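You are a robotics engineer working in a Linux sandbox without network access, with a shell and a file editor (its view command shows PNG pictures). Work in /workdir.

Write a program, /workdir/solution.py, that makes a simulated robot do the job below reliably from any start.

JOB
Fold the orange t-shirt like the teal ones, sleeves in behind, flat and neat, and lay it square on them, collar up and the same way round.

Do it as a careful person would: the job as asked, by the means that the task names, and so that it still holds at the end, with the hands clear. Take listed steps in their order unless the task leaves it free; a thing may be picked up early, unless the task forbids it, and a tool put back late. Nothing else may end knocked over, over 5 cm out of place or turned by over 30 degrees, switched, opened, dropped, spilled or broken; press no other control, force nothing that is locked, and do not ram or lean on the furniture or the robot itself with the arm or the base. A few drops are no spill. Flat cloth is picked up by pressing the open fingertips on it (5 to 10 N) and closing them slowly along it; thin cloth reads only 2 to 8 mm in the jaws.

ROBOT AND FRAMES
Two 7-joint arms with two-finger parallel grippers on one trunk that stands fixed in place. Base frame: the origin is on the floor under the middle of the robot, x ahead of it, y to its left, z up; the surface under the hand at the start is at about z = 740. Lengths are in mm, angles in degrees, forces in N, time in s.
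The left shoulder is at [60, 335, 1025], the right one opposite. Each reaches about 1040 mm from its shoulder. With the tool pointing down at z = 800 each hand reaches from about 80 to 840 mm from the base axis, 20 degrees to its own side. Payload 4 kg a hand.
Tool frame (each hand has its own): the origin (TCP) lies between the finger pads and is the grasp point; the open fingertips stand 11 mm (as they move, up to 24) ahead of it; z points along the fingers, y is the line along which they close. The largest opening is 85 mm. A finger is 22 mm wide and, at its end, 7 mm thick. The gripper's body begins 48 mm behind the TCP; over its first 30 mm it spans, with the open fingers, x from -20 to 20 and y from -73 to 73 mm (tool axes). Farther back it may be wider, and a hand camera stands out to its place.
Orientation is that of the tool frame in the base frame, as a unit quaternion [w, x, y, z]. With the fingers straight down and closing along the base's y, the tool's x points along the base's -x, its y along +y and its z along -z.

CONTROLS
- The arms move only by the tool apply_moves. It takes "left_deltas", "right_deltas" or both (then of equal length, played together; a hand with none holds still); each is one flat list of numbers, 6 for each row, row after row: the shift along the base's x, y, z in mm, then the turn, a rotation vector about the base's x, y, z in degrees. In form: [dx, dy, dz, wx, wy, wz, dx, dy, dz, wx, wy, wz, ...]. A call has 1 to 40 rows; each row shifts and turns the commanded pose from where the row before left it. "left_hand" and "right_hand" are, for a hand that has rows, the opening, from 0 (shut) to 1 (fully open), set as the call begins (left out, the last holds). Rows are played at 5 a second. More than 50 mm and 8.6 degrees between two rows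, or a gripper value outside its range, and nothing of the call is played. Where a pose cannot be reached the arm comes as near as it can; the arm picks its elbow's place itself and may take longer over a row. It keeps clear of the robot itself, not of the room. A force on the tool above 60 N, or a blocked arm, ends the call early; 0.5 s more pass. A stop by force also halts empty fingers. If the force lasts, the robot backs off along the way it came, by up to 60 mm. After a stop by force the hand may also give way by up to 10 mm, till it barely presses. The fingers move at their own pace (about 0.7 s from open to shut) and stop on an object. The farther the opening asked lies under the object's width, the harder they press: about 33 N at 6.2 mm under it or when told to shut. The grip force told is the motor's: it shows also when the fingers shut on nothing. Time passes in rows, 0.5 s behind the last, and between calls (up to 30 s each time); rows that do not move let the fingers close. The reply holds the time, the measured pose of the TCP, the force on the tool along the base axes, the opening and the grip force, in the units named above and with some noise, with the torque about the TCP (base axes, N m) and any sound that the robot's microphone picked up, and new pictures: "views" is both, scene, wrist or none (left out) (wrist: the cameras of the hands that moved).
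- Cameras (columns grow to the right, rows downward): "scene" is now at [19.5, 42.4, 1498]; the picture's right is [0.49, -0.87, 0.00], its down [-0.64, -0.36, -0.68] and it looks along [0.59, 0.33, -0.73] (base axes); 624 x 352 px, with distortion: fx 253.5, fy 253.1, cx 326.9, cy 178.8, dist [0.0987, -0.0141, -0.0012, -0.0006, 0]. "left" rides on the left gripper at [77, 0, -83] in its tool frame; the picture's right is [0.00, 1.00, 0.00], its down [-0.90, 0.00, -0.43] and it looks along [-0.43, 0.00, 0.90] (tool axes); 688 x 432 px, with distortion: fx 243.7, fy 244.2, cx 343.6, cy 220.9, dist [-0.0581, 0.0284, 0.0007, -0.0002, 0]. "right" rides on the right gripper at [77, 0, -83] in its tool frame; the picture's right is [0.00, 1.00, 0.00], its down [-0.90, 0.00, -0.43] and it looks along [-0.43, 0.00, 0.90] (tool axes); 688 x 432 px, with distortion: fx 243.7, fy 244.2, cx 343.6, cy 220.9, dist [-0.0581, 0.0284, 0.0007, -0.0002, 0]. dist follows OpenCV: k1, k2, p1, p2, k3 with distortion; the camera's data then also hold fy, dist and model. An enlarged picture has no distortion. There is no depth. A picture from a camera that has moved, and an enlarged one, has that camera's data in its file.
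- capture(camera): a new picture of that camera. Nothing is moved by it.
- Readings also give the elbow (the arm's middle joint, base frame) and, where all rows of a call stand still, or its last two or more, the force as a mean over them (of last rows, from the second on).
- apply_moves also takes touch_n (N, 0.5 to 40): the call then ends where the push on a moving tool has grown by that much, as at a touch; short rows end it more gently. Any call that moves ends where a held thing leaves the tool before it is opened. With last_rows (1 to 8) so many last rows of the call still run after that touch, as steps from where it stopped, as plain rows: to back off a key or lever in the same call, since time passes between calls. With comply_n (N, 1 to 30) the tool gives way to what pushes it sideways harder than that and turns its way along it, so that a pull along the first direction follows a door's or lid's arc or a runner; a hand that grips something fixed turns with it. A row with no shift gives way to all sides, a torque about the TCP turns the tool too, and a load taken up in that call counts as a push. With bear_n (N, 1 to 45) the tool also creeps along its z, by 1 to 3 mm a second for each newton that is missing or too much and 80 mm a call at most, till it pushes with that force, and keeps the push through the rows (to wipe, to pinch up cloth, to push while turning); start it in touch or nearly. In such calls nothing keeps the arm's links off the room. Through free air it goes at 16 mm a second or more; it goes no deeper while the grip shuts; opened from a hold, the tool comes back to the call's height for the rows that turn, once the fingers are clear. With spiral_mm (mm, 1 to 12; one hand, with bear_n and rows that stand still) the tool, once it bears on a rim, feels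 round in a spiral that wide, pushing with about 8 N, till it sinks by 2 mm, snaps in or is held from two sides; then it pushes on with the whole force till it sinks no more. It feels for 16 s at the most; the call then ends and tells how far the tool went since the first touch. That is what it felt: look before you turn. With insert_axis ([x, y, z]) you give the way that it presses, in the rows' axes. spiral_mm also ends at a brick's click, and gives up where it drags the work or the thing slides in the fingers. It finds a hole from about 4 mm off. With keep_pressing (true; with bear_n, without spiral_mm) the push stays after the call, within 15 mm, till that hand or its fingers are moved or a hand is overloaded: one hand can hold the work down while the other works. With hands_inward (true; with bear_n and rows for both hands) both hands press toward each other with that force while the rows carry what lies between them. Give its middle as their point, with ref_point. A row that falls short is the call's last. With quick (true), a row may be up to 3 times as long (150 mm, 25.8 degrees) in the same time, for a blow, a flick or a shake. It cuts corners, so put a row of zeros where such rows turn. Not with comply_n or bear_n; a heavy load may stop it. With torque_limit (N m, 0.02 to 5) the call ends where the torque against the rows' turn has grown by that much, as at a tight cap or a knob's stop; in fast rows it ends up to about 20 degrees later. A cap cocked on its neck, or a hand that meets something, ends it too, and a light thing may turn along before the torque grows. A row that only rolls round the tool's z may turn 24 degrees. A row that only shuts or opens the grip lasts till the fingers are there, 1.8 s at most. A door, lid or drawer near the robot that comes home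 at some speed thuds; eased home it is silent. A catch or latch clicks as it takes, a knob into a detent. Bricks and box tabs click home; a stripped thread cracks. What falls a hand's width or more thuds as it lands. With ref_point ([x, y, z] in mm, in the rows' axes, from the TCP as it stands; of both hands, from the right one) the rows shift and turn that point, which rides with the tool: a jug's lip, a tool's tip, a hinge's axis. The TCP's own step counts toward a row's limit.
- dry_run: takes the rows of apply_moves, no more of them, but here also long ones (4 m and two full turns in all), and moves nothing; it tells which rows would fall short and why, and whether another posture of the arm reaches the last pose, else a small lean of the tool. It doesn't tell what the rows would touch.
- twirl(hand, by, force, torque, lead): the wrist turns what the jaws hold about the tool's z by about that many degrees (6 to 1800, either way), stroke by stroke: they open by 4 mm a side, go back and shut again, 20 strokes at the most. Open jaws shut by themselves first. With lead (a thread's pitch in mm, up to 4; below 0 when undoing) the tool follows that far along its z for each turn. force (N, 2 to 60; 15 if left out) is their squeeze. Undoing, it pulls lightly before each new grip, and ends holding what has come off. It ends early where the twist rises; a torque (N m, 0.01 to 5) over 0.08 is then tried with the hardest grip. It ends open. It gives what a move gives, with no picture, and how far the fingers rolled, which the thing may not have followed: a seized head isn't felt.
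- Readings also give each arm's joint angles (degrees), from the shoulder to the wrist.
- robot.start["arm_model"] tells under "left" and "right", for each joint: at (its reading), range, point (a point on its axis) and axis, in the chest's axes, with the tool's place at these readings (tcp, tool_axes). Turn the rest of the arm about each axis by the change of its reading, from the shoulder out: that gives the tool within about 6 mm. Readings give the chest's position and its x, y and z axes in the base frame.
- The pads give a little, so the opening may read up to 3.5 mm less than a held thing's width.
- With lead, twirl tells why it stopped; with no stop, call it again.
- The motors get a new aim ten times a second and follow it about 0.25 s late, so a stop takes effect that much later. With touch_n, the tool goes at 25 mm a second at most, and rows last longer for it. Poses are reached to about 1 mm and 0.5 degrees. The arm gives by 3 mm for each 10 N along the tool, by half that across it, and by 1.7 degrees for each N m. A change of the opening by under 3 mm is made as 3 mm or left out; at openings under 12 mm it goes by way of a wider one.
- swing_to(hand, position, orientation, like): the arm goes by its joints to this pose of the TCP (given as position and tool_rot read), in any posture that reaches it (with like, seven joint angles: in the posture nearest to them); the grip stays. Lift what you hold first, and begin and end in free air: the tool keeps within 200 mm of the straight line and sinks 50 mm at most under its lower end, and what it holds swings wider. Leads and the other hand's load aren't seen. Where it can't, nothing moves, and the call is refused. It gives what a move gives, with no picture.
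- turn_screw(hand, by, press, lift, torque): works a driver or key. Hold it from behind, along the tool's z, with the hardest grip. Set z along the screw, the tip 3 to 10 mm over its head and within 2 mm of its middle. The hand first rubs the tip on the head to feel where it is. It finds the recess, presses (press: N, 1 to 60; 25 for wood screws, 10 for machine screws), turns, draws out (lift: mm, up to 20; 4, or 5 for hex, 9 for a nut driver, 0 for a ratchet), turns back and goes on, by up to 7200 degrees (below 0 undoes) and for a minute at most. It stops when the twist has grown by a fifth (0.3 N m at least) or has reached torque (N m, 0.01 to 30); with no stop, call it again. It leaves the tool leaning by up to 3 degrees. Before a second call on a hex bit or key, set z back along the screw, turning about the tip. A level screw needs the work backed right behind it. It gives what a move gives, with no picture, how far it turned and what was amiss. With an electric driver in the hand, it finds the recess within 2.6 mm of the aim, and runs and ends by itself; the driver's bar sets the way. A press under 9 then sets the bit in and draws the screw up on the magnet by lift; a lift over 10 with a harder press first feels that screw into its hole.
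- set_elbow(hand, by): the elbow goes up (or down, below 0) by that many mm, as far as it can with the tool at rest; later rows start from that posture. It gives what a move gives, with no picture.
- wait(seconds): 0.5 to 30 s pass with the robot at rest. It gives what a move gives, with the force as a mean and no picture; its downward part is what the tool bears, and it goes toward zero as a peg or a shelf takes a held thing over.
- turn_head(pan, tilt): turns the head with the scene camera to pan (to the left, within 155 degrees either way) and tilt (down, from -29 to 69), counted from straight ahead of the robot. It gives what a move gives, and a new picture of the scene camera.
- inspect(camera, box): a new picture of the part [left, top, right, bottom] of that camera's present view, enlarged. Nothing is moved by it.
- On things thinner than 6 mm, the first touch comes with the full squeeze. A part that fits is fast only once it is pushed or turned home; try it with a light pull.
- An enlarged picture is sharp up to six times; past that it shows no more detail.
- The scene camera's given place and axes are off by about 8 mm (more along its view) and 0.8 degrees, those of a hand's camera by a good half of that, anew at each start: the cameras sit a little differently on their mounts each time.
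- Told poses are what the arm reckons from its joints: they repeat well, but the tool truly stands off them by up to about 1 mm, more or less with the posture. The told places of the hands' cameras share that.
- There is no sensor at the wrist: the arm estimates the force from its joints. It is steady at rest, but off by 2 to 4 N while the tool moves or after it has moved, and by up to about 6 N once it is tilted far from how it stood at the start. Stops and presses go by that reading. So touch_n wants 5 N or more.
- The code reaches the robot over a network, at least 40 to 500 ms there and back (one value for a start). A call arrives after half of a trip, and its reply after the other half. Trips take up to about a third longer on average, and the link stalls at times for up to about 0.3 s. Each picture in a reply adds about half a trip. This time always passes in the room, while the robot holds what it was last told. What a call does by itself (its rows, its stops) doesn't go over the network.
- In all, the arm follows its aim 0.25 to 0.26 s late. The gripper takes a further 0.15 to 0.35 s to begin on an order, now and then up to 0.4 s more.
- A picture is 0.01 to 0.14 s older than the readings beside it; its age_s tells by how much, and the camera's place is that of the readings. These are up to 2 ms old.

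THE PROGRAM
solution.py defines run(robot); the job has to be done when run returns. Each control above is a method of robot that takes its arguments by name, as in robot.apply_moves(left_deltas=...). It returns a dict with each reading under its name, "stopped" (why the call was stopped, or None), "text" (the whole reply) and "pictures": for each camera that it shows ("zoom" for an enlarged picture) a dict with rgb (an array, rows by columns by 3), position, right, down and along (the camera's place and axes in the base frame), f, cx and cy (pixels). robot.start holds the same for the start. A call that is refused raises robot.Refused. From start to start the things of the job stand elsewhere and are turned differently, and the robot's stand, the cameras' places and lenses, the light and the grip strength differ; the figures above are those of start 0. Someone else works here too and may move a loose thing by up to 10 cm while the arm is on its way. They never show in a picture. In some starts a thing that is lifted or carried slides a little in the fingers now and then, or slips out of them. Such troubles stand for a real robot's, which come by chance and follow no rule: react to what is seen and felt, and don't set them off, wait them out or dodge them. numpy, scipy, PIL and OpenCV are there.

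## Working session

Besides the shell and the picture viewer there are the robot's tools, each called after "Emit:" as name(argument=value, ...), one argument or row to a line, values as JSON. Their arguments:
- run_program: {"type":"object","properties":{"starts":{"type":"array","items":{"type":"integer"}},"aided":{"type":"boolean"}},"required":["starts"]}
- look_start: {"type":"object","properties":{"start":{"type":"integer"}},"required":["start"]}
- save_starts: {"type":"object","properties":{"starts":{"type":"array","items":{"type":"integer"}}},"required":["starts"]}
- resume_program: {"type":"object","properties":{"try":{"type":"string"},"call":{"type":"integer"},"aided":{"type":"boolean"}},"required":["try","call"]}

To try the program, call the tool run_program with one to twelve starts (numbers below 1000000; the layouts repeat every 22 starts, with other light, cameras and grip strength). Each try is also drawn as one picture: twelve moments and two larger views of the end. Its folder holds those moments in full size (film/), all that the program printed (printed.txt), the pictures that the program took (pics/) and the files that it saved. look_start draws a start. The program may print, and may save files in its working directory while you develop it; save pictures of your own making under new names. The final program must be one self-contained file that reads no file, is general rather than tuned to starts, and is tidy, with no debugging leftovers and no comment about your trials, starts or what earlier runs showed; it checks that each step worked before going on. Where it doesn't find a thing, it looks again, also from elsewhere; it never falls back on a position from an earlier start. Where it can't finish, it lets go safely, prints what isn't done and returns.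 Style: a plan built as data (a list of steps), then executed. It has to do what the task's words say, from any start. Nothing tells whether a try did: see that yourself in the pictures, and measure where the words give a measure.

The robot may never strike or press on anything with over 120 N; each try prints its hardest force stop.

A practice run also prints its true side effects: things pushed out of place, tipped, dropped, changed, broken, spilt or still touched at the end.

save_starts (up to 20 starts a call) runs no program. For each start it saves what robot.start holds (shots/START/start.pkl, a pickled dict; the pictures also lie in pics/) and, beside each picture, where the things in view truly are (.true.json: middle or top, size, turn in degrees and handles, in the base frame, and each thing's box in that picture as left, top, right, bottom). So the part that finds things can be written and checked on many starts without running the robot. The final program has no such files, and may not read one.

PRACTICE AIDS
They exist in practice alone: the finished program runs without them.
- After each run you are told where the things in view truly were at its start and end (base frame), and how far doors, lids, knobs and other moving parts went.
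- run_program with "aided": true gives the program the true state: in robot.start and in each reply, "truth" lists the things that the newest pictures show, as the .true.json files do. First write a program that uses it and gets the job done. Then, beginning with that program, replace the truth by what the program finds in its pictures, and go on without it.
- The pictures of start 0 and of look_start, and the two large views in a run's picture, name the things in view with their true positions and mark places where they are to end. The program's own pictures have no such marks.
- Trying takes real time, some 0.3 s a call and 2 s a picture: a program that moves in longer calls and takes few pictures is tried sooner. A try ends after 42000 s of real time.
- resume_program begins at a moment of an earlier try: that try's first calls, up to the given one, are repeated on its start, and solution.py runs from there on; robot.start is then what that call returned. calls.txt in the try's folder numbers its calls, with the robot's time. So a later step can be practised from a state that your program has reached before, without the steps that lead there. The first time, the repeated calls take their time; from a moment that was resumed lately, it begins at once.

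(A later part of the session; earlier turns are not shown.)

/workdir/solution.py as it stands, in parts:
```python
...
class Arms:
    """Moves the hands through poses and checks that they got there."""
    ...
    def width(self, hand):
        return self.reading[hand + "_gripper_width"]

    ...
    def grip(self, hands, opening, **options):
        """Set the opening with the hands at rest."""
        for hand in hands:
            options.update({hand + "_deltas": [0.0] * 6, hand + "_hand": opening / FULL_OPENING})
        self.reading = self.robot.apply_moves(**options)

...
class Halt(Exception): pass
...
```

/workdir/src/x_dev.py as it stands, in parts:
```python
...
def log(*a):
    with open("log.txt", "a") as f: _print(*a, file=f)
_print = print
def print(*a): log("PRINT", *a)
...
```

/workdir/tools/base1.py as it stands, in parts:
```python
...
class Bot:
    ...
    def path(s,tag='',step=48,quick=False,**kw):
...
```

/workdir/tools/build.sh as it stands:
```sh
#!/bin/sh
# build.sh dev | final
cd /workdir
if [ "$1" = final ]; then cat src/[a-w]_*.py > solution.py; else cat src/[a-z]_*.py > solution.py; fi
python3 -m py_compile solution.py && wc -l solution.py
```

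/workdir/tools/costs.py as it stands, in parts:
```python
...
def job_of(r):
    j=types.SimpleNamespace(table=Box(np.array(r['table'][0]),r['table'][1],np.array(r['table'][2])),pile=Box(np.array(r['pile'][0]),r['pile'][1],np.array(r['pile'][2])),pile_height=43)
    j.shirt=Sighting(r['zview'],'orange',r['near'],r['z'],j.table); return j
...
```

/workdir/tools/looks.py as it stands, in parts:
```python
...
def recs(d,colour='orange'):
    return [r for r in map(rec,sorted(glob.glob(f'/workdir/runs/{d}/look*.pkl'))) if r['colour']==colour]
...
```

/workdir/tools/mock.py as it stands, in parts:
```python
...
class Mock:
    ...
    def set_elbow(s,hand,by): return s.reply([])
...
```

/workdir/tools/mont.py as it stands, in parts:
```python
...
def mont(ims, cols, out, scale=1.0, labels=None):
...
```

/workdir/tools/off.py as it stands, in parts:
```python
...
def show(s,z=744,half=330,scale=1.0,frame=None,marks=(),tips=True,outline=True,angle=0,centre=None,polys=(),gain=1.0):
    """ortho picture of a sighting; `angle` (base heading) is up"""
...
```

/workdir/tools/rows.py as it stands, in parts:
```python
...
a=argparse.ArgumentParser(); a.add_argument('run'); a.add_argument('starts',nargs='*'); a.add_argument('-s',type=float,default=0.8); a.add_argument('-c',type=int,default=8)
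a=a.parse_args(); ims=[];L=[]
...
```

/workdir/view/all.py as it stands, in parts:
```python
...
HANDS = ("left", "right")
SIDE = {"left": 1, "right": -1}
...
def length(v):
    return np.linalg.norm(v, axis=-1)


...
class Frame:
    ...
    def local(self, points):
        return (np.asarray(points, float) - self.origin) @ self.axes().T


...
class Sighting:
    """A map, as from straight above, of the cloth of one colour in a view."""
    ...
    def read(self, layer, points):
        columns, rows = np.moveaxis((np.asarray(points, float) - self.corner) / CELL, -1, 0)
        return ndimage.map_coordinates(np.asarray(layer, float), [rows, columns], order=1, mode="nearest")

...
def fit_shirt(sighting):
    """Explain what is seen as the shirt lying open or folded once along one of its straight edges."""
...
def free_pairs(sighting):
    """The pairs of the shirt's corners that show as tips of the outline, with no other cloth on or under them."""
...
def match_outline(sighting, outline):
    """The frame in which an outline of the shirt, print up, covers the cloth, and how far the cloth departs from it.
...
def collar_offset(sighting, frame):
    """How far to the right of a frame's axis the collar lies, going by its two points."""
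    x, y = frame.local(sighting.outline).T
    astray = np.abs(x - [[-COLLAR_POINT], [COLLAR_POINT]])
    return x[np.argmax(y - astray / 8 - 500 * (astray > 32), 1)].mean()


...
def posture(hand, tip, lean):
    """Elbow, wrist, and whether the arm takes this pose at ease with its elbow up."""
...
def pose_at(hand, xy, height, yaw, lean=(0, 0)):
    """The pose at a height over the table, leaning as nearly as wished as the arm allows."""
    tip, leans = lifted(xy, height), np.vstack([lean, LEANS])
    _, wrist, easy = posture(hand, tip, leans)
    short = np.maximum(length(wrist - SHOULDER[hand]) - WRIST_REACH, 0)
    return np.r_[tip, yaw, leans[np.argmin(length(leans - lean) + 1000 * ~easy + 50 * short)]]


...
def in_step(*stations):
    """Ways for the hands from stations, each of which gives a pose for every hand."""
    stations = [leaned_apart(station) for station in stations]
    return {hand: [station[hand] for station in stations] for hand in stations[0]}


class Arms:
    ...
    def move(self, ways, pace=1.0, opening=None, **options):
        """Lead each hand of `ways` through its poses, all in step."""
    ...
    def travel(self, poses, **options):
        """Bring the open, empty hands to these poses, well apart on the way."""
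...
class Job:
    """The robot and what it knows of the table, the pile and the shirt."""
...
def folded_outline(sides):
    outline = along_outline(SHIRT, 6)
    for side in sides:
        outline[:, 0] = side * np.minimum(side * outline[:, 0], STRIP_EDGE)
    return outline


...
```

View /workdir/view/b.png

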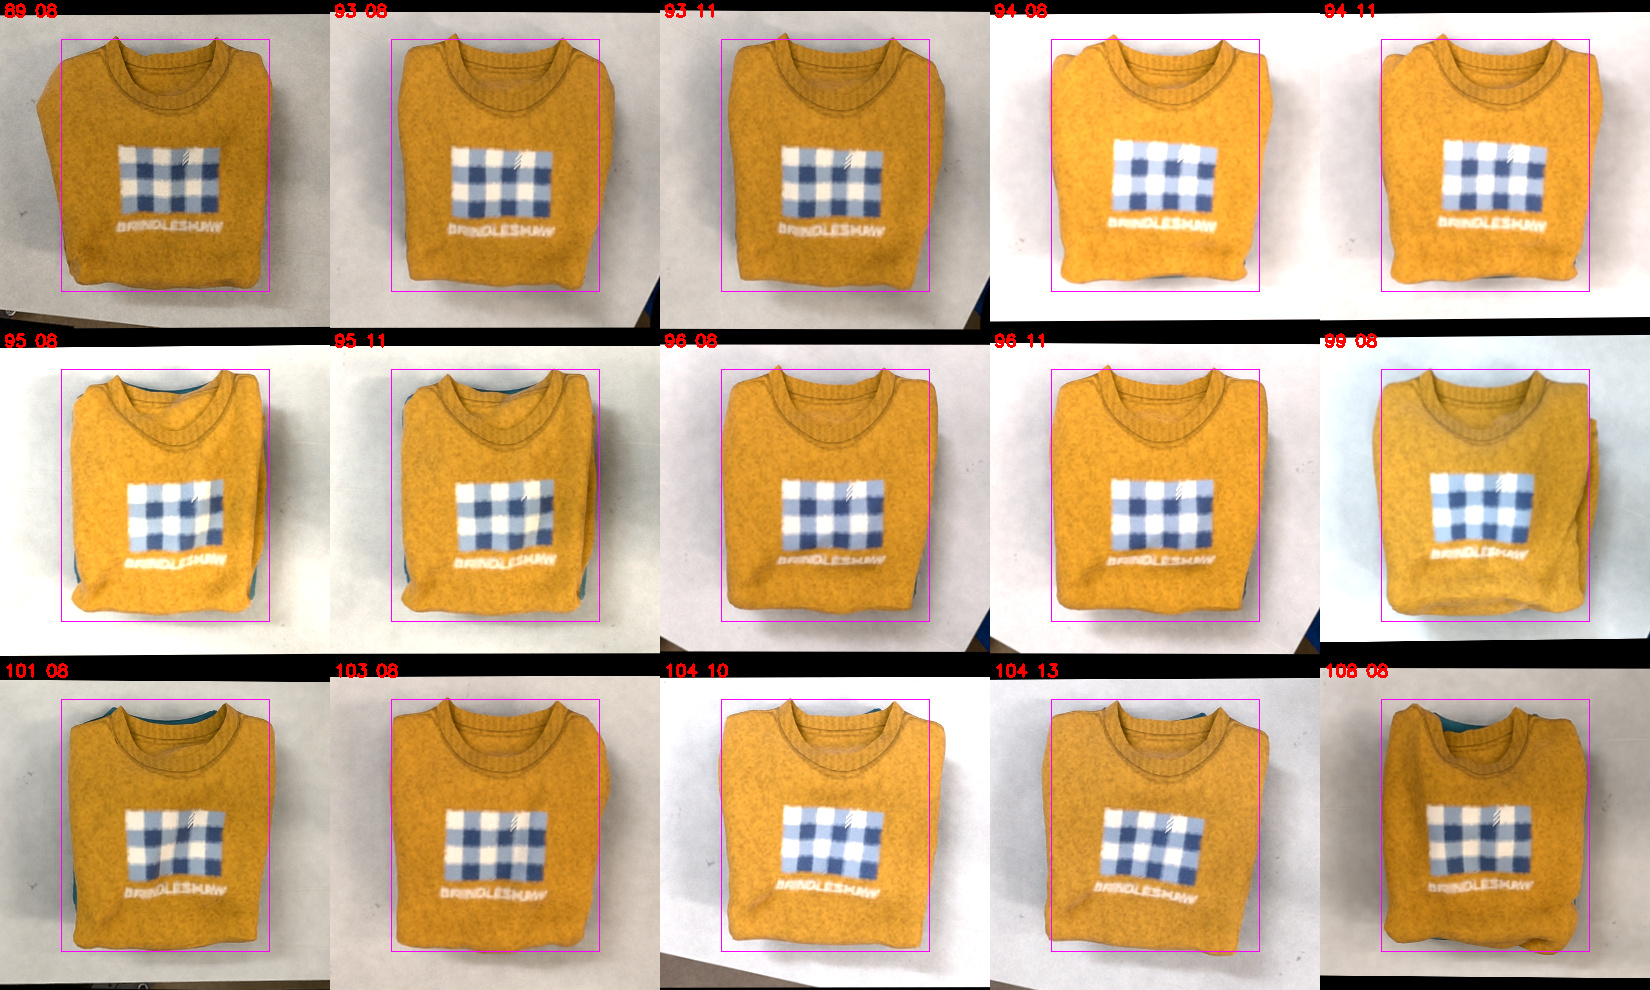

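View /workdir/view/a.png

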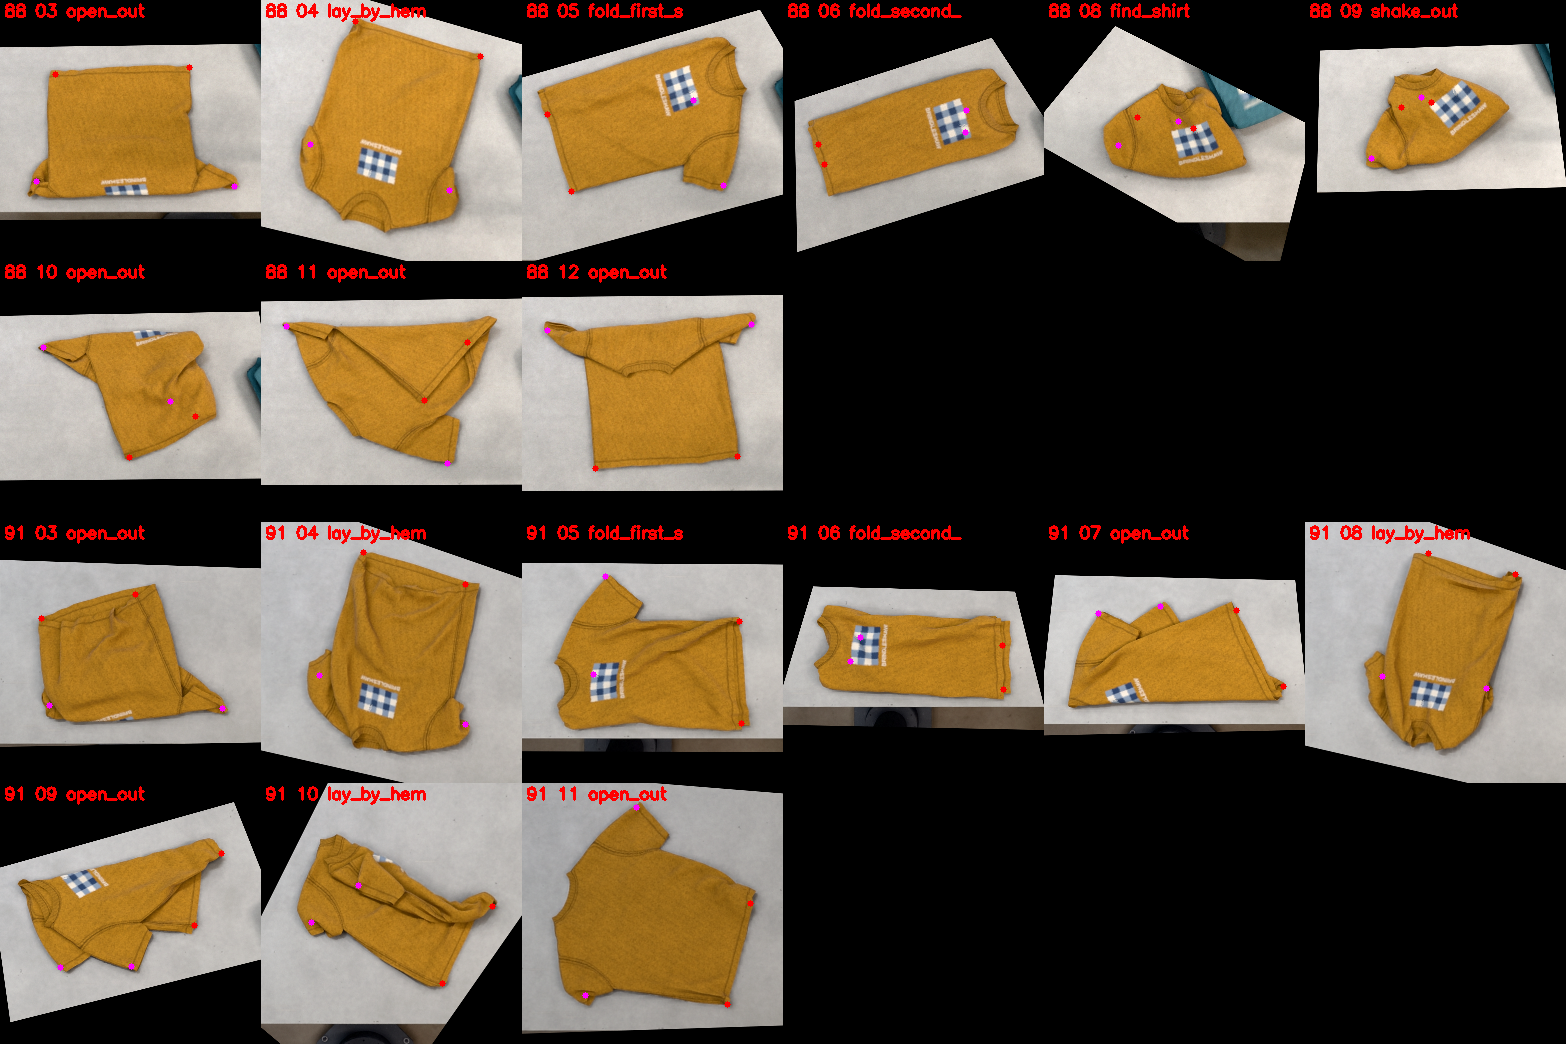

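```bash
cd /workdir; sed -n '/== open_out/,/== fold_second_side/p' runs/021_start91/log.txt | head -60 | cut -c1-250; grep -A3 "LOOK 6" runs/021_start91/log.txt | cut -c1-200; grep -h "^CHECK" runs/021*/log.txt | sort -k2,2n -k3,3n | awk '{printf "%s %s %s %s %s %s| ", $2,$3,$4,$5,$6,$7}'
```

```text
== open_out
free [] False
site [375. -60.] 0.0 90.0 50 8.8
#24 [85s t=42.8] mv11 l:[681,-288,147,-16,36,-16] F[-1,-1,-2] w85.3 j3=17 e28 r:[425,-429,140,-58,0,0] F[0,0,3] w85.3 j3=39 e76 
#25 [89s t=45.5] swing_to r:[425,-429,140,-58,0,0] F[-1,0,1] w85.3 j3=0 e-3 
#26 [93s t=47.4] mv2 l:[642,-309,145,-16,36,-12] F[0,-2,-2] w85.3 j3=20 e29 r:[466,-407,140,-58,0,0] F[-2,-2,1] w85.3 j3=-0 e-3 
drift orange [4. 0.] 0.0
#27 [122s t=49.8] mv4 l:[643,-312,15,-16,35,-10] F[-1,-1,3] w28.0 j3=21 e32 r:[465,-407,4,-59,0,0] F[0,0,2] w29.5 j3=1 e-2 
#28 [159s t=50.9] mv2 bear_n l:[644,-313,14,-16,35,-11] F[-2,0,5] w28.0 j3=21 e31 r:[465,-407,2,-59,0,0] F[-1,0,7] w29.5 j3=1 e-2 
#29 [430s t=56.7] mv1 bear_n l:[647,-314,13,-16,35,-10] F[-1,0,8] w3.2 j3=21 e29 r:[467,-406,2,-59,0,0] F[1,0,7] w3.2 j3=1 e-2 
#30 [539s t=59.8] mv11 l:[575,-110,369,14,11,-16] F[0,-1,0] w2.4 j3=10 e11 r:[461,-305,372,-28,0,0] F[0,0,2] w3.2 j3=-7 e-10 
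#31 [683s t=65.2] mv30 touch_n l:[614,-45,368,15,11,-16] F[-1,-2,0] w2.4 j3=9 e10 r:[423,-372,371,-28,0,0] F[1,0,0] w3.2 j3=-3 e-4  a touch in row 18; i: 
#32 [740s t=67.7] mv15 touch_n l:[616,-41,369,15,11,-16] F[-1,-3,0] w2.4 j3=9 e10 r:[421,-377,371,-28,0,0] F[2,1,2] w3.2 j3=-3 e-3  a touch in row 4; it: 
#33 [816s t=70.8] mv10 l:[785,130,380,45,28,-4] F[-1,-3,-2] w2.4 j3=18 e19 r:[784,-249,379,3,24,4] F[-2,-1,0] w3.2 j3=-8 e-13 
#34 [931s t=74.8] mv15 l:[375,129,8,45,1,0] F[0,-4,1] w2.4 j3=10 e28 r:[375,-251,8,3,0,0] F[1,2,2] w3.2 j3=-4 e-18 
#35 [996s t=76.7] mv1 l:[375,129,8,45,0,0] F[0,-2,-1] w25.6 j3=10 e27 r:[375,-251,8,3,0,0] F[0,1,2] w26.0 j3=-4 e-18 
#36 [1018s t=77.8] mv2 l:[375,129,85,45,0,0] F[0,0,0] w25.6 j3=15 e31 r:[376,-251,86,3,0,0] F[1,2,1] w26.0 j3=-8 e-20 
#37 [1029s t=81.1] mv9 l:[380,350,301,3,0,0] F[0,-2,-1] w85.3 j3=-33 e-11 r:[381,-97,517,0,12,4] F[-1,1,0] w85.3 j3=-16 e-14 
#38 [1032s t=82.2] mv2 l:[381,350,300,3,0,0] F[-1,-1,-1] w85.3 j3=-33 e-12 r:[383,-97,517,0,12,4] F[-1,0,2] w85.3 j3=-16 e-13 
LOOK 3 orange [480.9 -15. ] 84936.0 0 {'name': 'orange t-shirt', 'centre': [456.0, -17.0, 751.0], 'corners': [[362.0, 138.0, 749.0], [371.0, -254.0, 752.0], [655.0, -100.0, 745.0], [583.0, 149.0, 743.0]], 'top_z': 776.0, 'own_corners': [[630.0, -57.0
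drift teal [0. 0.] 0
free ['hem', 'left side'] (0.45, False)
PRINT Step: lay it flat, print up
== lay_by_hem
free ['hem', 'left side'] (0.45, False)
site [ 797. -138.] 165.0 75.0 50 3.1
#42 [1054s t=89.9] mv8 l:[559,163,126,17,0,0] F[0,-1,0] w85.3 j3=-17 e-50 r:[642,-113,126,17,0,0] F[-2,-1,0] w85.3 j3=-12 e-32 
#43 [1058s t=91.0] mv2 l:[568,135,69,17,0,0] F[1,-1,-1] w85.3 j3=-16 e-50 r:[634,-85,69,17,0,0] F[0,1,1] w85.3 j3=-11 e-33 
drift orange [0. 0.] 0.0
#44 [1094s t=94.0] mv3 l:[568,135,3,17,0,0] F[0,-2,1] w34.0 j3=-14 e-49 r:[634,-86,3,17,0,0] F[0,1,3] w34.0 j3=-10 e-33 
#45 [1115s t=95.1] mv2 bear_n l:[569,134,2,17,0,0] F[-2,-1,7] w34.4 j3=-14 e-50 r:[634,-85,1,17,0,0] F[-1,0,7] w34.0 j3=-10 e-33 
#46 [1249s t=100.8] mv1 bear_n l:[570,132,3,17,0,0] F[-1,-3,7] w3.2 j3=-14 e-50 r:[634,-84,2,17,0,0] F[0,1,7] w4.1 j3=-10 e-33 
#47 [1355s t=104.8] mv12 l:[459,124,452,1,4,0] F[0,-2,-1] w3.2 j3=-22 e-34 r:[464,-110,452,1,4,4] F[0,1,1] w3.6 j3=-10 e-17 
#48 [1419s t=107.5] mv29 touch_n l:[458,131,452,1,4,0] F[0,-4,-1] w3.2 j3=-22 e-32 r:[464,-117,452,1,4,4] F[0,2,0] w4.1 j3=-10 e-17  a touch in row 5; it: 
#49 [1473s t=109.8] mv28 touch_n l:[459,131,452,1,4,0] F[0,-4,0] w3.2 j3=-22 e-33 r:[464,-117,452,1,4,4] F[0,2,1] w4.1 j3=-10 e-17  a touch in row 3; it: 
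#50 [1521s t=111.9] mv5 l:[355,108,454,-15,0,0] F[0,-4,-1] w3.2 j3=-26 e-27 r:[292,-132,455,-15,0,0] F[2,2,2] w4.1 j3=-12 e-2 
#51 [1642s t=116.3] mv17 l:[828,-20,13,-15,24,-8] F[-2,-5,-1] w3.2 j3=-16 e-30 r:[763,-256,9,-15,0,0] F[1,3,3] w3.6 j3=-1 e-5 
#52 [1694s t=118.9] mv1 l:[828,-18,12,-15,24,-8] F[-1,0,-2] w26.0 j3=-16 e-30 r:[762,-258,8,-15,0,-1] F[0,-1,0] w25.6 j3=-1 e-6 
#53 [1716s t=120.3] mv2 l:[817,-14,87,-15,24,-8] F[0,0,-1] w26.0 j3=-16 e-32 r:[763,-258,87,-15,4,0] F[-2,-1,0] w25.6 j3=-1 e-6 
#54 [1725s t=124.1] mv9 l:[379,350,300,3,0,0] F[0,-1,0] w85.3 j3=-18 e-6 r:[414,-117,545,-15,16,4] F[0,0,1] w85.3 j3=8 e3 
#55 [1729s t=126.0] mv2 l:[380,350,300,3,0,0] F[-1,-1,1] w85.3 j3=-18 e-6 r:[412,-116,547,-15,16,4] F[0,-1,1] w85.3 j3=8 e3 
LOOK 4 orange [611.4 -86. ] 122532.0 741 {'name': 'orange t-shirt', 'centre': [595.0, -80.0, 747.0], 'corners': [[425.0, -222.0, 758.0], [775.0, -267.0, 753.0], [845.0, -10.0, 744.0], [498.0, 88.0, 751.0]], 'top_z': 775.0, 'own_corners': [[774.0, -23
drift teal [0. 0.] 0
CHECK 330.0 43 741 [-49.9 316.6]
CHECK 486.0 26 741 [ 24.3 310. ]
PRINT Step: fold one side in behind
== fold_first_side
site [ 336. -130.] 0.0 90.0 90 6.3
#59 [1819s t=157.1] mv8 l:[415,-115,127,-14,0,0] F[0,-2,-1] w85.3 j3=-24 e-69 r:[769,-217,126,-15,8,0] F[0,0,0] w85.3 j3=12 e19 
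#60 [1825s t=159.8] swing_to l:[415,-115,126,-14,0,0] F[-1,-2,0] w85.3 j3=-0 e-6 
#61 [1829s t=161.8] mv2 l:[413,-115,70,-15,0,0] F[0,-1,0] w85.3 j3=-1 e-7 r:[768,-220,69,-15,4,-1] F[2,0,2] w85.3 j3=12 e16 
drift orange [0. 0.] 0.0
#62 [1864s t=164.9] mv3 l:[414,-116,3,-14,0,0] F[-1,-1,3] w37.7 j3=-0 e-6 r:[769,-217,5,-15,4,-1] F[1,0,2] w37.9 j3=12 e18 
#63 [1889s t=166.0] mv2 bear_n l:[415,-116,2,-14,0,0] F[-1,0,7] w37.9 j3=-0 e-6 r:[769,-217,2,-15,4,-1] F[1,-1,3] w37.9 j3=12 e19 
#64 [2032s t=171.7] mv1 bear_n l:[415,-116,3,-15,0,0] F[0,1,7] w3.6 j3=-1 e-6 r:[770,-216,3,-15,4,-1] F[1,0,7] w3.6 j3=12 e18 
#65 [2099s t=174.4] mv10 l:[407,3,340,-52,0,0] F[1,-1,-1] w3.2 j3=-10 e-21 r:[631,-299,341,-52,2,-3] F[1,0,1] w3.6 j3=20 e31 
#66 [2173s t=177.5] mv10 l:[755,57,350,-89,24,-8] F[1,-2,-2] w3.2 j3=-13 e-22 r:[756,-318,348,-89,20,-4] F[1,-1,0] w3.6 j3=27 e40 
#67 [2292s t=181.9] mv15 l:[335,58,9,-89,9,4] F[0,-1,2] w3.2 j3=-4 e-19 r:[336,-316,9,-89,-4,-4] F[2,0,2] w3.6 j3=15 e39 
#68 [2349s t=183.8] mv1 l:[335,58,9,-89,8,4] F[0,-2,0] w26.0 j3=-4 e-19 r:[336,-316,8,-89,-4,-4] F[-1,1,1] w26.5 j3=15 e39 
#69 [2368s t=185.0] mv2 l:[331,57,86,-89,9,4] F[0,-2,0] w26.0 j3=-11 e-31 r:[338,-315,88,-89,-4,-4] F[-1,0,0] w26.5 j3=23 e41 
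LOOK 6 orange [ 416.1 -126.7] 73716.0 933 {'name': 'orange t-shirt', 'centre': [421.0, -103.0, 750.0], 'corners': [[334.0, -336.0, 749.0], [492.0, -333.0, 752.0], [525.0, 69.0, 752.0], [348.0, 76.0, 7
drift teal [0. 0.] 0
CHECK 174.0 20 933 [ 16.  321.6]
free [] (0.83, False)
174.0 6 1037 [ 5.7 306.5]| 174.0 6 1044 [ 8.5 307.6]| 174.0 6 1113 [ -0.3 305.3]| 174.0 7 1007 [ 5.2 301.4]| 174.0 7 1068 [ 1.6 307.1]| 174.0 7 1095 [ 3.9 306.9]| 174.0 8 1083 [ 1.5 308.5]| 174.0 8 925 [ 9.4 304.1]| 174.0 10 1085 [ 5.9 309.4]| 174.0 10 1114 [ 2.3 305.5]| 174.0 11 1026 [ 1. 306.]| 174.0 11 1026 [ 1. 306.]| 174.0 20 933 [ 16. 321.6]| 330.0 8 944 [ 5.7 301.1]| 330.0 8 969 [ 3.4 303.6]| 330.0 9 852 [ 8.7 300.2]| 330.0 10 886 [ 3. 300.2]| 330.0 11 881 [ 10.2 298.6]| 330.0 12 1025 [ 0.1 300.| 330.0 12 1030 [ 0.1 303.2]| 330.0 13 867 [ 6. 297.9]| 330.0 14 919 [ 7.1 301.3]| 330.0 18 1012 [ 2.6 303.2]| 330.0 18 874 [ 7.2 300.8]| 330.0 22 823 [ 18.7 315.9]| 330.0 36 737 [ 38.3 306.2]| 330.0 43 741 [-49.9 316.6] | 330.0 44 737 [-31.1 303.8] | 486.0 9 723 [ -2.2 294.7]| 486.0 15 754 [ 4.7 295.7]| 486.0 15 870 [ -0.5 295.2]| 486.0 16 684 [ 0.7 292.7]| 486.0 16 747 [ 5.2 291.1]| 486.0 16 960 [ -1.2 298.2]| 486.0 17 709 [ 7.7 295.2]| 486.0 17 797 [ 4. 293.8]| 486.0 18 729 [ 6.2 294.8]| 486.0 23 682 [ 5.2 293.1]| 486.0 26 741 [ 24.3 310.| 486.0 29 897 [ 6.9 296.8]| 486.0 44 737 [ 18.8 299.8]| 
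```

```bash
cd /workdir && cat tools/rows.py; cat tools/ik.py | head -60; cat > /tmp/o.py <<'E'
exec(open('/workdir/tools/looks.py').read().split("if __name")[0])
ims=[];L=[]
for d in sorted(os.path.basename(p) for a in ('019','020','021') for p in glob.glob(f'/workdir/runs/{a}*')):
    r=[r for r in recs(d) if r['step']=='open_out'][0]
    s=Sighting(r['zview'],'orange',r['near'],744)
    ims.append(show(s,744,290,0.62,tips=False,outline=False,marks=r['truth']['own_corners'])); L.append(d[1:3]+' '+d.split('start')[1])
mont(ims,9,'/workdir/view/a.png',1,L)
E
python3 /tmp/o.py
```

```text
"""one row of looks per run"""
exec(open('/workdir/tools/looks.py').read().split("if __name__")[0])
import argparse
a=argparse.ArgumentParser(); a.add_argument('run'); a.add_argument('starts',nargs='*'); a.add_argument('-s',type=float,default=0.8); a.add_argument('-c',type=int,default=8)
a=a.parse_args(); ims=[];L=[]
for d in [f'{a.run}_start{k}' for k in a.starts] or sorted((os.path.basename(p) for p in glob.glob(f'/workdir/runs/{a.run}_*')),key=lambda d:int(d.split('start')[1])):
    for r in recs(d)[1:]:
        s=Sighting(r['zview'],'orange',r['near']); t=r['truth']
        ims.append(show(s,half=290,scale=a.s,marks=t['own_corners'] if t else (),outline=False,tips=False,gain=1.15,centre=Box.around(s.outline).origin)); L.append(d.split('start')[1]+' '+r['path'][-6:-4]+' '+r['step'][:12])
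    while len(ims)%a.c: ims.append(np.zeros((2,2,3),np.uint8)); L.append('')
mont(ims,a.c,'/workdir/view/a.png',1,L)
import numpy as np
from scipy.spatial.transform import Rotation as R
class Arm:
    def __init__(s,m): s.m={k:np.array(v,float) for k,v in m.items()}; s.q=s.m['at'].copy(); s.w=np.ones(7)
    def fk(s,q=None):
        q=s.q if q is None else q; m=s.m; Rm=np.eye(3); t=np.zeros(3); P=[];A=[]
        Rs=R.from_rotvec(m['axis']*np.radians(q-m['at'])[:,None]).as_matrix()
        for p,a,r in zip(m['point'],m['axis'],Rs):
            P.append(Rm@p+t); A.append(Rm@a); t=t+Rm@(p-r@p); Rm=Rm@r
        up=np.array([0,0,1025.]); return Rm@m['tcp']+t+up,Rm@m['tool_axes'].T,np.array(P)+up,np.array(A)
    def goto(s,p,Rt,n=3):
        for k in list(range(n,0,-1))+[1]:
            x,Rm,P,A=s.fk(); J=np.vstack([np.cross(A,x-P).T/1000,A.T])*s.w
            e=np.r_[(p-x)/1000,R.from_matrix(Rt@Rm.T).as_rotvec()]/k
            s.q=np.clip(s.q+np.degrees(s.w*(J.T@np.linalg.solve(J@J.T+1e-5*np.eye(6),e))),*s.m['range'].T)
```

View /workdir/view/a.png

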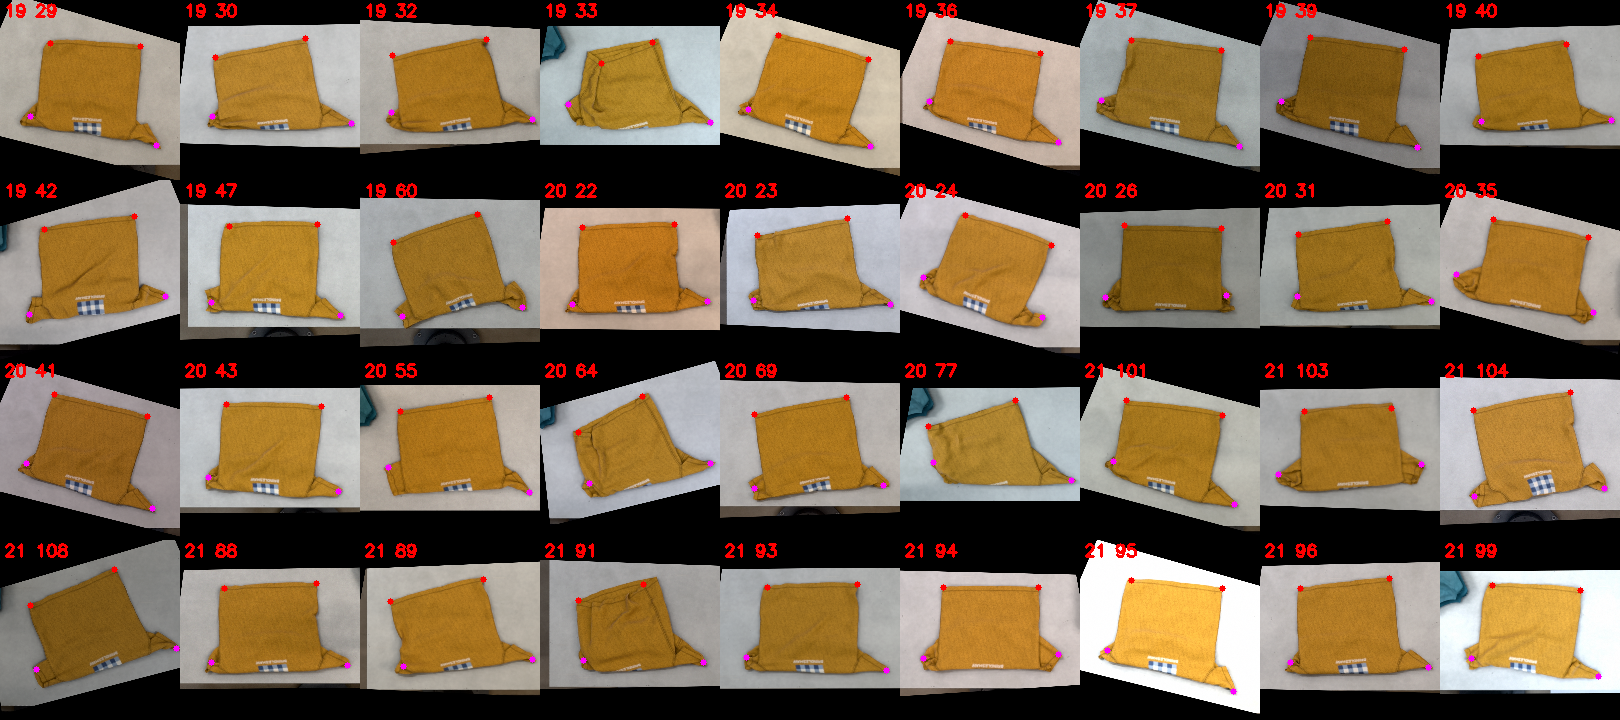

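```bash
cd /workdir; cat > /tmp/o2.py <<'E'
exec(open('/workdir/tools/costs.py').read().split("if __name__=='__main__'")[0])
import re
for d in sorted(os.path.basename(p) for a in ('017','019','020','021') for p in glob.glob(f'/workdir/runs/{a}*')):
    t=open(f'/workdir/runs/{d}/log.txt').read()
    o=t.split('== open_out')[1].split('==')[0]; ls=[l for l in o.split('\n') if l.startswith('#')]
    k=[i for i,l in enumerate(ls) if 'mv1 bear' in l]
    P=lambda l:[np.array(eval(m)) for m in re.findall(r'[lr]:(\[[^]]*\])',l)]; W=lambda l:re.findall(r' w([\d.]+)',l)
    tl=[l for l in ls if 'touch_n' in l]
    if not tl: continue
    p=P(tl[-1])
    out=[d,int(d.split('start')[1])%22,'lean',[int(length(q[4:])) for q in P(ls[k[0]])],W(ls[k[0]]),W(tl[-1]),'span',int(length(p[0][:2]-p[1][:2]))]
    rs=[r for r in recs(d) if r['step']=='lay_by_hem']
    if rs:
        j=job_of(rs[0]); 
        if len(j.shirt.print):
            f,dep=match_outline(j.shirt,folded_outline(())); o=f.local(j.shirt.outline)
            out+=['| dep',round(dep),'print',f.local(j.shirt.print.mean(0)).round(),'W',[int(np.ptp(o[np.abs(o[:,1]-y)<4,0])) for y in (40,180)],'collar',round(collar_offset(j.shirt,f)),'top',rs[0]['truth']['top_z']]
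    print(*out)
E
python3 /tmp/o2.py | sed "s/'//g"
```

```text
017_start0 0 lean [0, 40] [4.0, 3.6] [4.0, 3.3] span 455 | dep 18 print [ -2. 296.] W [304, 316] collar -9 top 771.0
017_start1 1 lean [8, 0] [3.5, 3.5] [3.2, 3.5] span 458 | dep 17 print [  3. 294.] W [300, 314] collar -12 top 769.0
017_start11 11 lean [40, 4] [2.9, 3.6] [2.9, 3.6] span 462 | dep 14 print [  6. 294.] W [296, 314] collar -8 top 772.0
017_start13 13 lean [4, 0] [4.4, 3.3] [4.4, 3.3] span 468 | dep 15 print [  5. 292.] W [311, 315] collar -10 top 772.0
017_start16 16 lean [36, 3] [2.9, 4.1] [2.3, 4.1] span 430 | dep 16 print [  3. 297.] W [302, 311] collar -9 top 771.0
017_start2 2 lean [4, 0] [4.1, 4.1] [3.7, 4.4] span 466 | dep 17 print [  6. 291.] W [302, 313] collar -12 top 774.0
017_start3 3 lean [36, 1] [2.8, 3.6] [2.0, 3.6] span 491 | dep 8 print [ -0. 295.] W [306, 319] collar 3 top 779.0
017_start4 4 lean [0, 0] [4.8, 3.9] [3.9, 3.9] span 408 | dep 8 print [  5. 295.] W [314, 318] collar 2 top 772.0
017_start5 5 lean [4, 8] [4.0, 3.6] [4.0, 4.0] span 475 | dep 17 print [ -1. 295.] W [304, 318] collar -11 top 770.0
017_start6 6 lean [1, 4] [4.0, 3.5] [4.0, 3.3] span 461 | dep 13 print [  4. 294.] W [303, 316] collar -8 top 771.0
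017_start9 9 lean [12, 3] [6.0, 3.6] [5.5, 3.1] span 430 | dep 16 print [ -1. 297.] W [292, 313] collar -13 top 766.0
019_start29 7 lean [4, 0] [4.7, 4.3] [4.3, 4.3] span 465 | dep 13 print [  3. 294.] W [299, 316] collar -10 top 778.0
019_start30 8 lean [4, 0] [4.8, 3.6] [4.5, 3.6] span 441 | dep 19 print [  0. 294.] W [294, 316] collar -9 top 763.0
019_start32 10 lean [4, 3] [4.4, 3.9] [3.9, 3.1] span 449 | dep 15 print [  1. 296.] W [295, 312] collar -15 top 762.0
019_start33 11 lean [44, 4] [5.2, 3.6] [3.6, 3.6] span 407 | dep 12 print [ -2. 297.] W [309, 318] collar -2 top 769.0
019_start34 12 lean [4, 0] [4.3, 3.5] [4.3, 3.5] span 459 | dep 12 print [  5. 293.] W [309, 316] collar -7 top 774.0
019_start36 14 lean [7, 4] [4.4, 3.2] [4.0, 3.2] span 440 | dep 19 print [  3. 293.] W [297, 312] collar -13 top 770.0
019_start37 15 lean [4, 0] [3.5, 3.8] [3.5, 3.5] span 464 | dep 13 print [  2. 293.] W [307, 315] collar -6 top 771.0
019_start39 17 lean [4, 0] [4.0, 3.6] [3.6, 3.6] span 448 | dep 12 print [  3. 298.] W [301, 318] collar -9 top 773.0
019_start40 18 lean [16, 3] [4.4, 3.9] [3.7, 3.9] span 439 | dep 20 print [  3. 295.] W [290, 312] collar -11 top 770.0
019_start42 20 lean [48, 0] [2.8, 3.9] [2.3, 3.9] span 502 | dep 14 print [ 10. 294.] W [296, 317] collar -7 top 769.0
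019_start47 3 lean [36, 0] [3.1, 3.6] [3.1, 3.1] span 458 | dep 16 print [  3. 298.] W [301, 318] collar -6 top 770.0
019_start60 16 lean [36, 0] [4.0, 4.0] [4.0, 3.2] span 458 | dep 15 print [ -3. 298.] W [300, 317] collar -11 top 769.0
020_start22 0 lean [0, 32] [4.0, 2.4] [4.0, 2.4] span 456 | dep 19 print [  5. 298.] W [305, 318] collar -5 top 764.0
020_start23 1 lean [4, 0] [4.0, 4.0] [3.2, 4.0] span 416 | dep 16 print [  3. 298.] W [296, 316] collar -12 top 765.0
020_start24 2 lean [3, 0] [4.0, 4.4] [4.0, 3.6] span 470 | dep 19 print [  6. 297.] W [292, 315] collar -8 top 767.0
020_start26 4 lean [0, 0] [3.6, 4.3] [3.6, 4.3] span 394 | dep 9 print [  4. 297.] W [307, 319] collar -2 top 770.0
020_start31 9 lean [12, 3] [4.8, 4.0] [4.8, 3.6] span 442 | dep 16 print [  1. 299.] W [306, 318] collar -10 top 768.0
020_start35 13 lean [0, 1] [3.9, 3.3] [3.6, 3.3] span 416 | dep 14 print [  6. 294.] W [302, 316] collar -3 top 768.0
020_start41 19 lean [3, 0] [4.0, 4.0] [3.6, 4.4] span 455 | dep 12 print [  3. 295.] W [302, 313] collar -12 top 767.0
020_start43 21 lean [4, 0] [3.6, 4.0] [3.3, 4.0] span 466 | dep 15 print [  9. 294.] W [315, 317] collar -8 top 773.0
020_start55 11 lean [44, 0] [1.7, 2.6] [1.3, 2.6] span 450 | dep 18 print [  3. 296.] W [296, 315] collar -6 top 766.0
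020_start64 20 lean [48, 0] [2.3, 3.6] [4.0, 3.6] span 386 | dep 29 print [  2. 308.] W [266, 301] collar -6 top 770.0
020_start69 3 lean [40, 1] [3.5, 3.5] [3.5, 3.5] span 459 | dep 12 print [  7. 294.] W [307, 317] collar -5 top 771.0
020_start77 11 lean [45, 0] [6.1, 4.0] [4.5, 4.0] span 391 | dep 15 print [ -2. 293.] W [296, 309] collar -11 top 766.0
021_start101 13 lean [3, 0] [4.0, 4.0] [4.0, 4.0] span 448 | dep 15 print [  0. 296.] W [310, 317] collar -10 top 767.0
021_start103 15 lean [0, 1] [3.5, 3.3] [3.5, 3.3] span 420 | dep 16 print [  5. 292.] W [302, 315] collar 6 top 769.0
021_start104 16 lean [35, 1] [3.1, 4.0] [2.8, 3.7] span 488 | dep 9 print [ -1. 295.] W [299, 318] collar -3 top 771.0
021_start108 20 lean [48, 1] [2.8, 3.6] [2.8, 4.0] span 457 | dep 16 print [ -1. 298.] W [296, 310] collar -6 top 776.0
021_start88 0 lean [0, 31] [4.5, 3.8] [4.5, 3.5] span 437 | dep 17 print [  5. 295.] W [301, 312] collar -6 top 777.0
021_start89 1 lean [8, 0] [4.5, 3.5] [4.5, 4.0] span 425 | dep 16 print [  1. 293.] W [306, 313] collar -14 top 767.0
021_start91 3 lean [36, 0] [3.2, 3.2] [2.4, 3.2] span 388 | dep 23 print [ 23. 311.] W [280, 290] collar -5 top 775.0
021_start93 5 lean [4, 3] [4.1, 5.3] [3.6, 2.9] span 465 | dep 22 print [  4. 293.] W [295, 315] collar -9 top 775.0
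021_start94 6 lean [0, 0] [3.6, 4.0] [3.6, 3.6] span 397 | dep 15 print [  4. 295.] W [303, 317] collar -5 top 766.0
021_start95 7 lean [4, 0] [4.4, 4.0] [4.0, 4.0] span 421 | dep 18 print [  6. 295.] W [298, 313] collar -6 top 769.0
021_start96 8 lean [4, 0] [3.6, 3.6] [3.6, 3.6] span 443 | dep 16 print [  9. 295.] W [296, 316] collar -9 top 765.0
021_start99 11 lean [44, 4] [2.3, 4.0] [2.9, 4.0] span 459 | dep 29 print [  8. 296.] W [287, 310] collar -5 top 769.0
```

```bash
cd /workdir && cp src/y_exp.py tools/y_exp_021.py && cat > src/y_exp.py <<'E'
def _run(robot):
    job = Job(robot); arms = job.arms
    def at(*v): return np.array(v, float) + [0, 0, 740, 0, 0, 0]
    def elbow(by):
        pose = arms.pose("right"); before = arms.reading["right_elbow"]
        arms.reading = r = robot.set_elbow(hand="right", by=by)
        _print("by", by, "plain", posture("right", pose[:3], pose[4:])[0], before, "->", r["right_elbow"], r["right_joint angles"], r["stopped"], [l for l in r["text"].split("\n") if not l.startswith(("left", "right_", "chest", "head", "t:"))])
    arms.move({hand: [pose_at(hand, [430, 330 * SIDE[hand]], 386, share * arms.pose(hand)[3]) for share in (1, 0.5, 0)] for hand in HANDS}, pace=2.5)
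    for trial in range(2):
        arms.travel({"left": at(687, 349, 272, 6, -1, 0), "right": at(618, 324, 275, 17, 35, 20)})
        far = {"left": at(755, 20, 294, 103, 20, -12), "right": at(784, -47, 298, 114, 12, 40)}
        near = {"left": at(655, -10, 294, 103, 8, -12), "right": at(684, -77, 298, 114, 0, 40)}
        if trial:
            arms.move(in_step(near), pace=0.8); elbow(40); elbow(150)
        arms.move(in_step(far), pace=0.8)
        if not trial:
            elbow(35); elbow(80); elbow(250)
        arms.move(in_step({"left": at(612, -43, 159, 104, 10, -4), "right": at(644, -110, 163, 115, -7, 36)}), pace=0.6)
        elbow(60); elbow(200)
        arms.move(in_step(near))
E
sh tools/build.sh; cat > /tmp/h.py <<'E'
exec(open('/workdir/tools/costs.py').read().split("if __name__=='__main__'")[0])
for d in sorted(os.path.basename(p) for a in ('019','020','021') for p in glob.glob(f'/workdir/runs/{a}*')):
    out=[d]
    for r in recs(d):
        if r['step'] in ('open_out','lay_by_hem'):
            j=job_of(r); p=free_pairs(j.shirt)
            out+=['|',r['step'][:4],int(j.shirt.area/1000),'%.2f'%fit_shirt(j.shirt).misfit,''.join(k[0] for k in p),int(length(p['hem'][0].place-p['hem'][1].place)) if 'hem' in p else '-']
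    print(*out,flush=True)
E
(python3 /tmp/h.py > /tmp/h.txt 2>&1 &)
```

```text
1715 solution.py
```

Emit:
run_program(
  starts=[0],
  aided=true,
)

```text
start 0: the program ran to its end; ended at 62 s after 24 calls; force stops 0; side effects: none; picture: runs/022_start0/film.png
truly, at the start (base frame, mm): orange t-shirt middle [577.0, 426.0, 775.0], its own corners (two of the hem, then the upper outer ends) [[574.0, 380.0, 743.0], [588.0, 419.0, 741.0], [656.0, 458.0, 741.0], [472.0, 425.0, 741.0]], the middle of its top edge [572.0, 481.0, 746.0], 21% lying open; folded teal t-shirt middle [637.0, -76.0, 771.0], turned -66.0 degrees; folded teal t-shirt middle [644.0, -69.0, 750.0], turned -68.0 degrees
truly, at the end (base frame, mm): orange t-shirt middle [577.0, 426.0, 775.0], its own corners (two of the hem, then the upper outer ends) [[574.0, 380.0, 743.0], [588.0, 419.0, 741.0], [656.0, 458.0, 741.0], [472.0, 425.0, 741.0]], the middle of its top edge [572.0, 481.0, 746.0], 21% lying open; folded teal t-shirt middle [637.0, -76.0, 771.0], turned -66.0 degrees; folded teal t-shirt middle [644.0, -69.0, 750.0], turned -68.0 degrees
by 35 plain [ 408.8 -295.9 1257.5] [433.0, -369.1, 1215.9] -> [419.0, -341.8, 1244.0] [-0.8, 59.0, -33.5, 27.5, -7.6, 75.8, 102.3] None []
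by 80 plain [ 409.2 -295.6 1256.9] [419.0, -341.8, 1244.0] -> [417.0, -337.0, 1247.0] [-0.1, 58.6, -29.6, 27.6, -11.3, 76.0, 103.3] None ['right hand out of reach, approached as far as the arm can: row 1']
by 250 plain [ 408.6 -295.3 1257.7] [417.0, -337.0, 1247.0] -> [413.9, -325.0, 1252.1] [1.7, 57.6, -19.9, 27.8, -20.5, 76.7, 105.7] None ['right hand out of reach, approached as far as the arm can: row 1']
by 60 plain [ 389.6 -319.8 1286.4] [394.1, -374.2, 1276.9] -> [391.9, -348.1, 1283.0] [-2.1, 52.3, -9.7, 59.5, -29.8, 75.5, 120.2] None ['right hand out of reach, approached as far as the arm can: row 1']
by 200 plain [ 390.6 -319.6 1285.2] [391.9, -348.1, 1283.0] -> [391.9, -348.1, 1283.0] [-2.1, 52.3, -9.8, 59.5, -29.7, 75.5, 120.2] None ['right hand out of reach, approached as far as the arm can: row 1']
by 40 plain [ 372.1 -313.2 1306.7] [406.2, -426.8, 1244.0] -> [389.1, -396.1, 1278.9] [-10.2, 53.5, -44.4, 43.4, -4.2, 79.9, 98.1] None []
by 150 plain [ 372.  -313.2 1306.9] [389.1, -396.1, 1278.9] -> [373.2, -330.0, 1306.1] [0.9, 48.2, -7.2, 44.4, -34.8, 84.4, 110.7] None ['right hand out of reach, approached as far as the arm can: row 1']
by 60 plain [ 388.1 -320.  1288.4] [389.0, -340.1, 1286.9] -> [389.0, -340.1, 1286.9] [-0.7, 51.6, -6.5, 60.4, -32.3, 75.5, 121.9] None ['right hand out of reach, approached as far as the arm can: row 1']
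by 200 plain [ 388.4 -319.6 1287.9] [389.0, -340.1, 1286.9] -> [389.0, -340.1, 1286.9] [-0.7, 51.6, -6.5, 60.4, -32.3, 75.5, 121.9] None ['right hand out of reach, approached as far as the arm can: row 1']
t 62.0 real 91
```

```bash
cd /workdir && cat /tmp/h.txt; cat > src/y_exp.py <<'E'
def elbow(arms, by, hand="right"):
    pose = arms.pose(hand); before = arms.reading[hand + "_elbow"]; t = arms.reading["t"]
    arms.reading = r = arms.robot.set_elbow(hand=hand, by=by)
    _print("by", by, "w", arms.width(hand), "plain", posture(hand, pose[:3], pose[4:])[0], before, "->", r[hand + "_elbow"], "dt %.1f" % (r["t"] - t), [l[:40] for l in r["text"].split("\n") if not l.startswith(("left", "right_", "chest", "head", "t:"))])
def at(*v): return np.array(v, float) + [0, 0, 740, 0, 0, 0]
def test(job):
    arms = job.arms
    for trial in range(2):
        arms.travel({"left": at(687, 349, 272, 6, -1, 0), "right": at(618, 324, 275, 17, 35, 20)})
        arms.grip(HANDS, 0)
        arms.move(in_step({"left": at(755, 20, 294, 103, 20, -12), "right": at(784, -47, 298, 114, 12, 40)}), pace=0.8, views="wrist")
        elbow(arms, [37.3456, 27.3][trial]); elbow(arms, 150)
def stretch(arms, *a):
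    elbow(arms, -40.5); elbow(arms, 37.3); elbow(arms, 150); raise Halt("done")
Arms.stretch = stretch
AFTER["find_pile"] = test
E
sh tools/build.sh; grep -n "set_elbow" runs/009_start1/solution.py
```

```text
019_start29 | open 100 0.20 hclr 293 | open 101 0.20 hclr 301 | lay_ 135 0.27 hl 286
019_start30 | open 91 0.26 hl 297 | lay_ 136 0.29 hr 275
019_start32 | open 93 0.22 hclr 301 | lay_ 135 0.25 hr 277
019_start33 | open 84 0.50 cl - | open 105 0.11 hclr 317 | lay_ 136 0.28 hr 286 | open 83 0.24 hclr 165 | lay_ 118 0.86 hr 274
019_start34 | open 97 0.28 hclr 302 | lay_ 137 0.27 hl 290
019_start36 | open 91 0.28 hl 297 | lay_ 133 0.36 hr 277
019_start37 | open 99 0.17 hclr 294 | lay_ 134 0.31 hr 282
019_start39 | open 103 0.14 hclr 304 | lay_ 138 0.25 hr 295
019_start40 | open 88 0.36 hclr 283 | lay_ 132 0.38 h 274 | open 82 0.39 hclr 285 | lay_ 130 0.48 hl 292
019_start42 | open 102 0.19 hclr 299 | lay_ 135 0.29 hl 281
019_start47 | open 98 0.22 hclr 292 | lay_ 136 0.31 hl 286
019_start60 | open 96 0.49 hclr 294 | lay_ 135 0.30 hl 299
020_start22 | open 97 0.28 hclr 299 | lay_ 139 0.18 hr 285
020_start23 | open 90 0.24 hclr 298 | lay_ 136 0.30 h 290
020_start24 | open 95 0.36 hclr 299 | lay_ 134 0.32 hl 271
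020_start26 | open 92 0.35 hclr 311 | lay_ 140 0.24 hr 302
020_start31 | open 90 0.34 hl 293 | lay_ 135 0.34 hr 288
020_start35 | open 94 0.21 hclr 310 | lay_ 140 0.21 hclr 279
020_start41 | open 99 0.23 hclr 308 | lay_ 137 0.20 hr 296
020_start43 | open 98 0.26 hclr 308 | lay_ 135 0.31 h 294
020_start55 | open 98 0.16 hclr 296 | lay_ 137 0.23 hr 272 | open 100 0.23 cl -
020_start64 | open 81 0.52 hl 270 | lay_ 131 0.37 r -
020_start69 | open 97 0.23 hclr 305 | lay_ 138 0.23 h 291
020_start77 | open 79 0.28 hl 293 | lay_ 133 0.29 hr 284
021_start101 | open 92 0.29 hl 313 | lay_ 137 0.27 hr 303
021_start103 | open 94 0.15 hclr 284 | lay_ 137 0.26 hr 274
021_start104 | open 106 0.26 hclr 311 | lay_ 135 0.30 hr 293
021_start108 | open 100 0.13 hclr 297 | lay_ 134 0.33 hl 281
021_start88 | open 97 0.25 hclr 305 | lay_ 133 0.30 hl 282 | open 64 1.25  - | open 93 0.42 c - | open 105 0.22 hclr 316
021_start89 | open 90 0.29 hclr 304 | lay_ 134 0.33 hr 293
021_start91 | open 85 0.44 hl 261 | lay_ 122 0.60 hl 267 | open 79 0.41 hclr 215 | lay_ 99 0.90 hr 242 | open 76 0.64 hclr 188 | lay_ 75 0.93 l - | open 135 0.39 hclr 257
021_start93 | open 96 0.23 hclr 293 | lay_ 132 0.41 hr 269
021_start94 | open 93 0.25 hclr 307 | lay_ 139 0.18 hr 287
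021_start95 | open 99 0.20 hclr 299 | lay_ 136 0.22 hl 270
021_start96 | open 100 0.22 hclr 293 | lay_ 139 0.16 hr 281
021_start99 | open 92 0.41 hclr 296 | lay_ 133 0.27 hr 257
1711 solution.py
527:                self.reading = {**self.reading, **self.robot.set_elbow(hand=hand, by=float(sag))}
```

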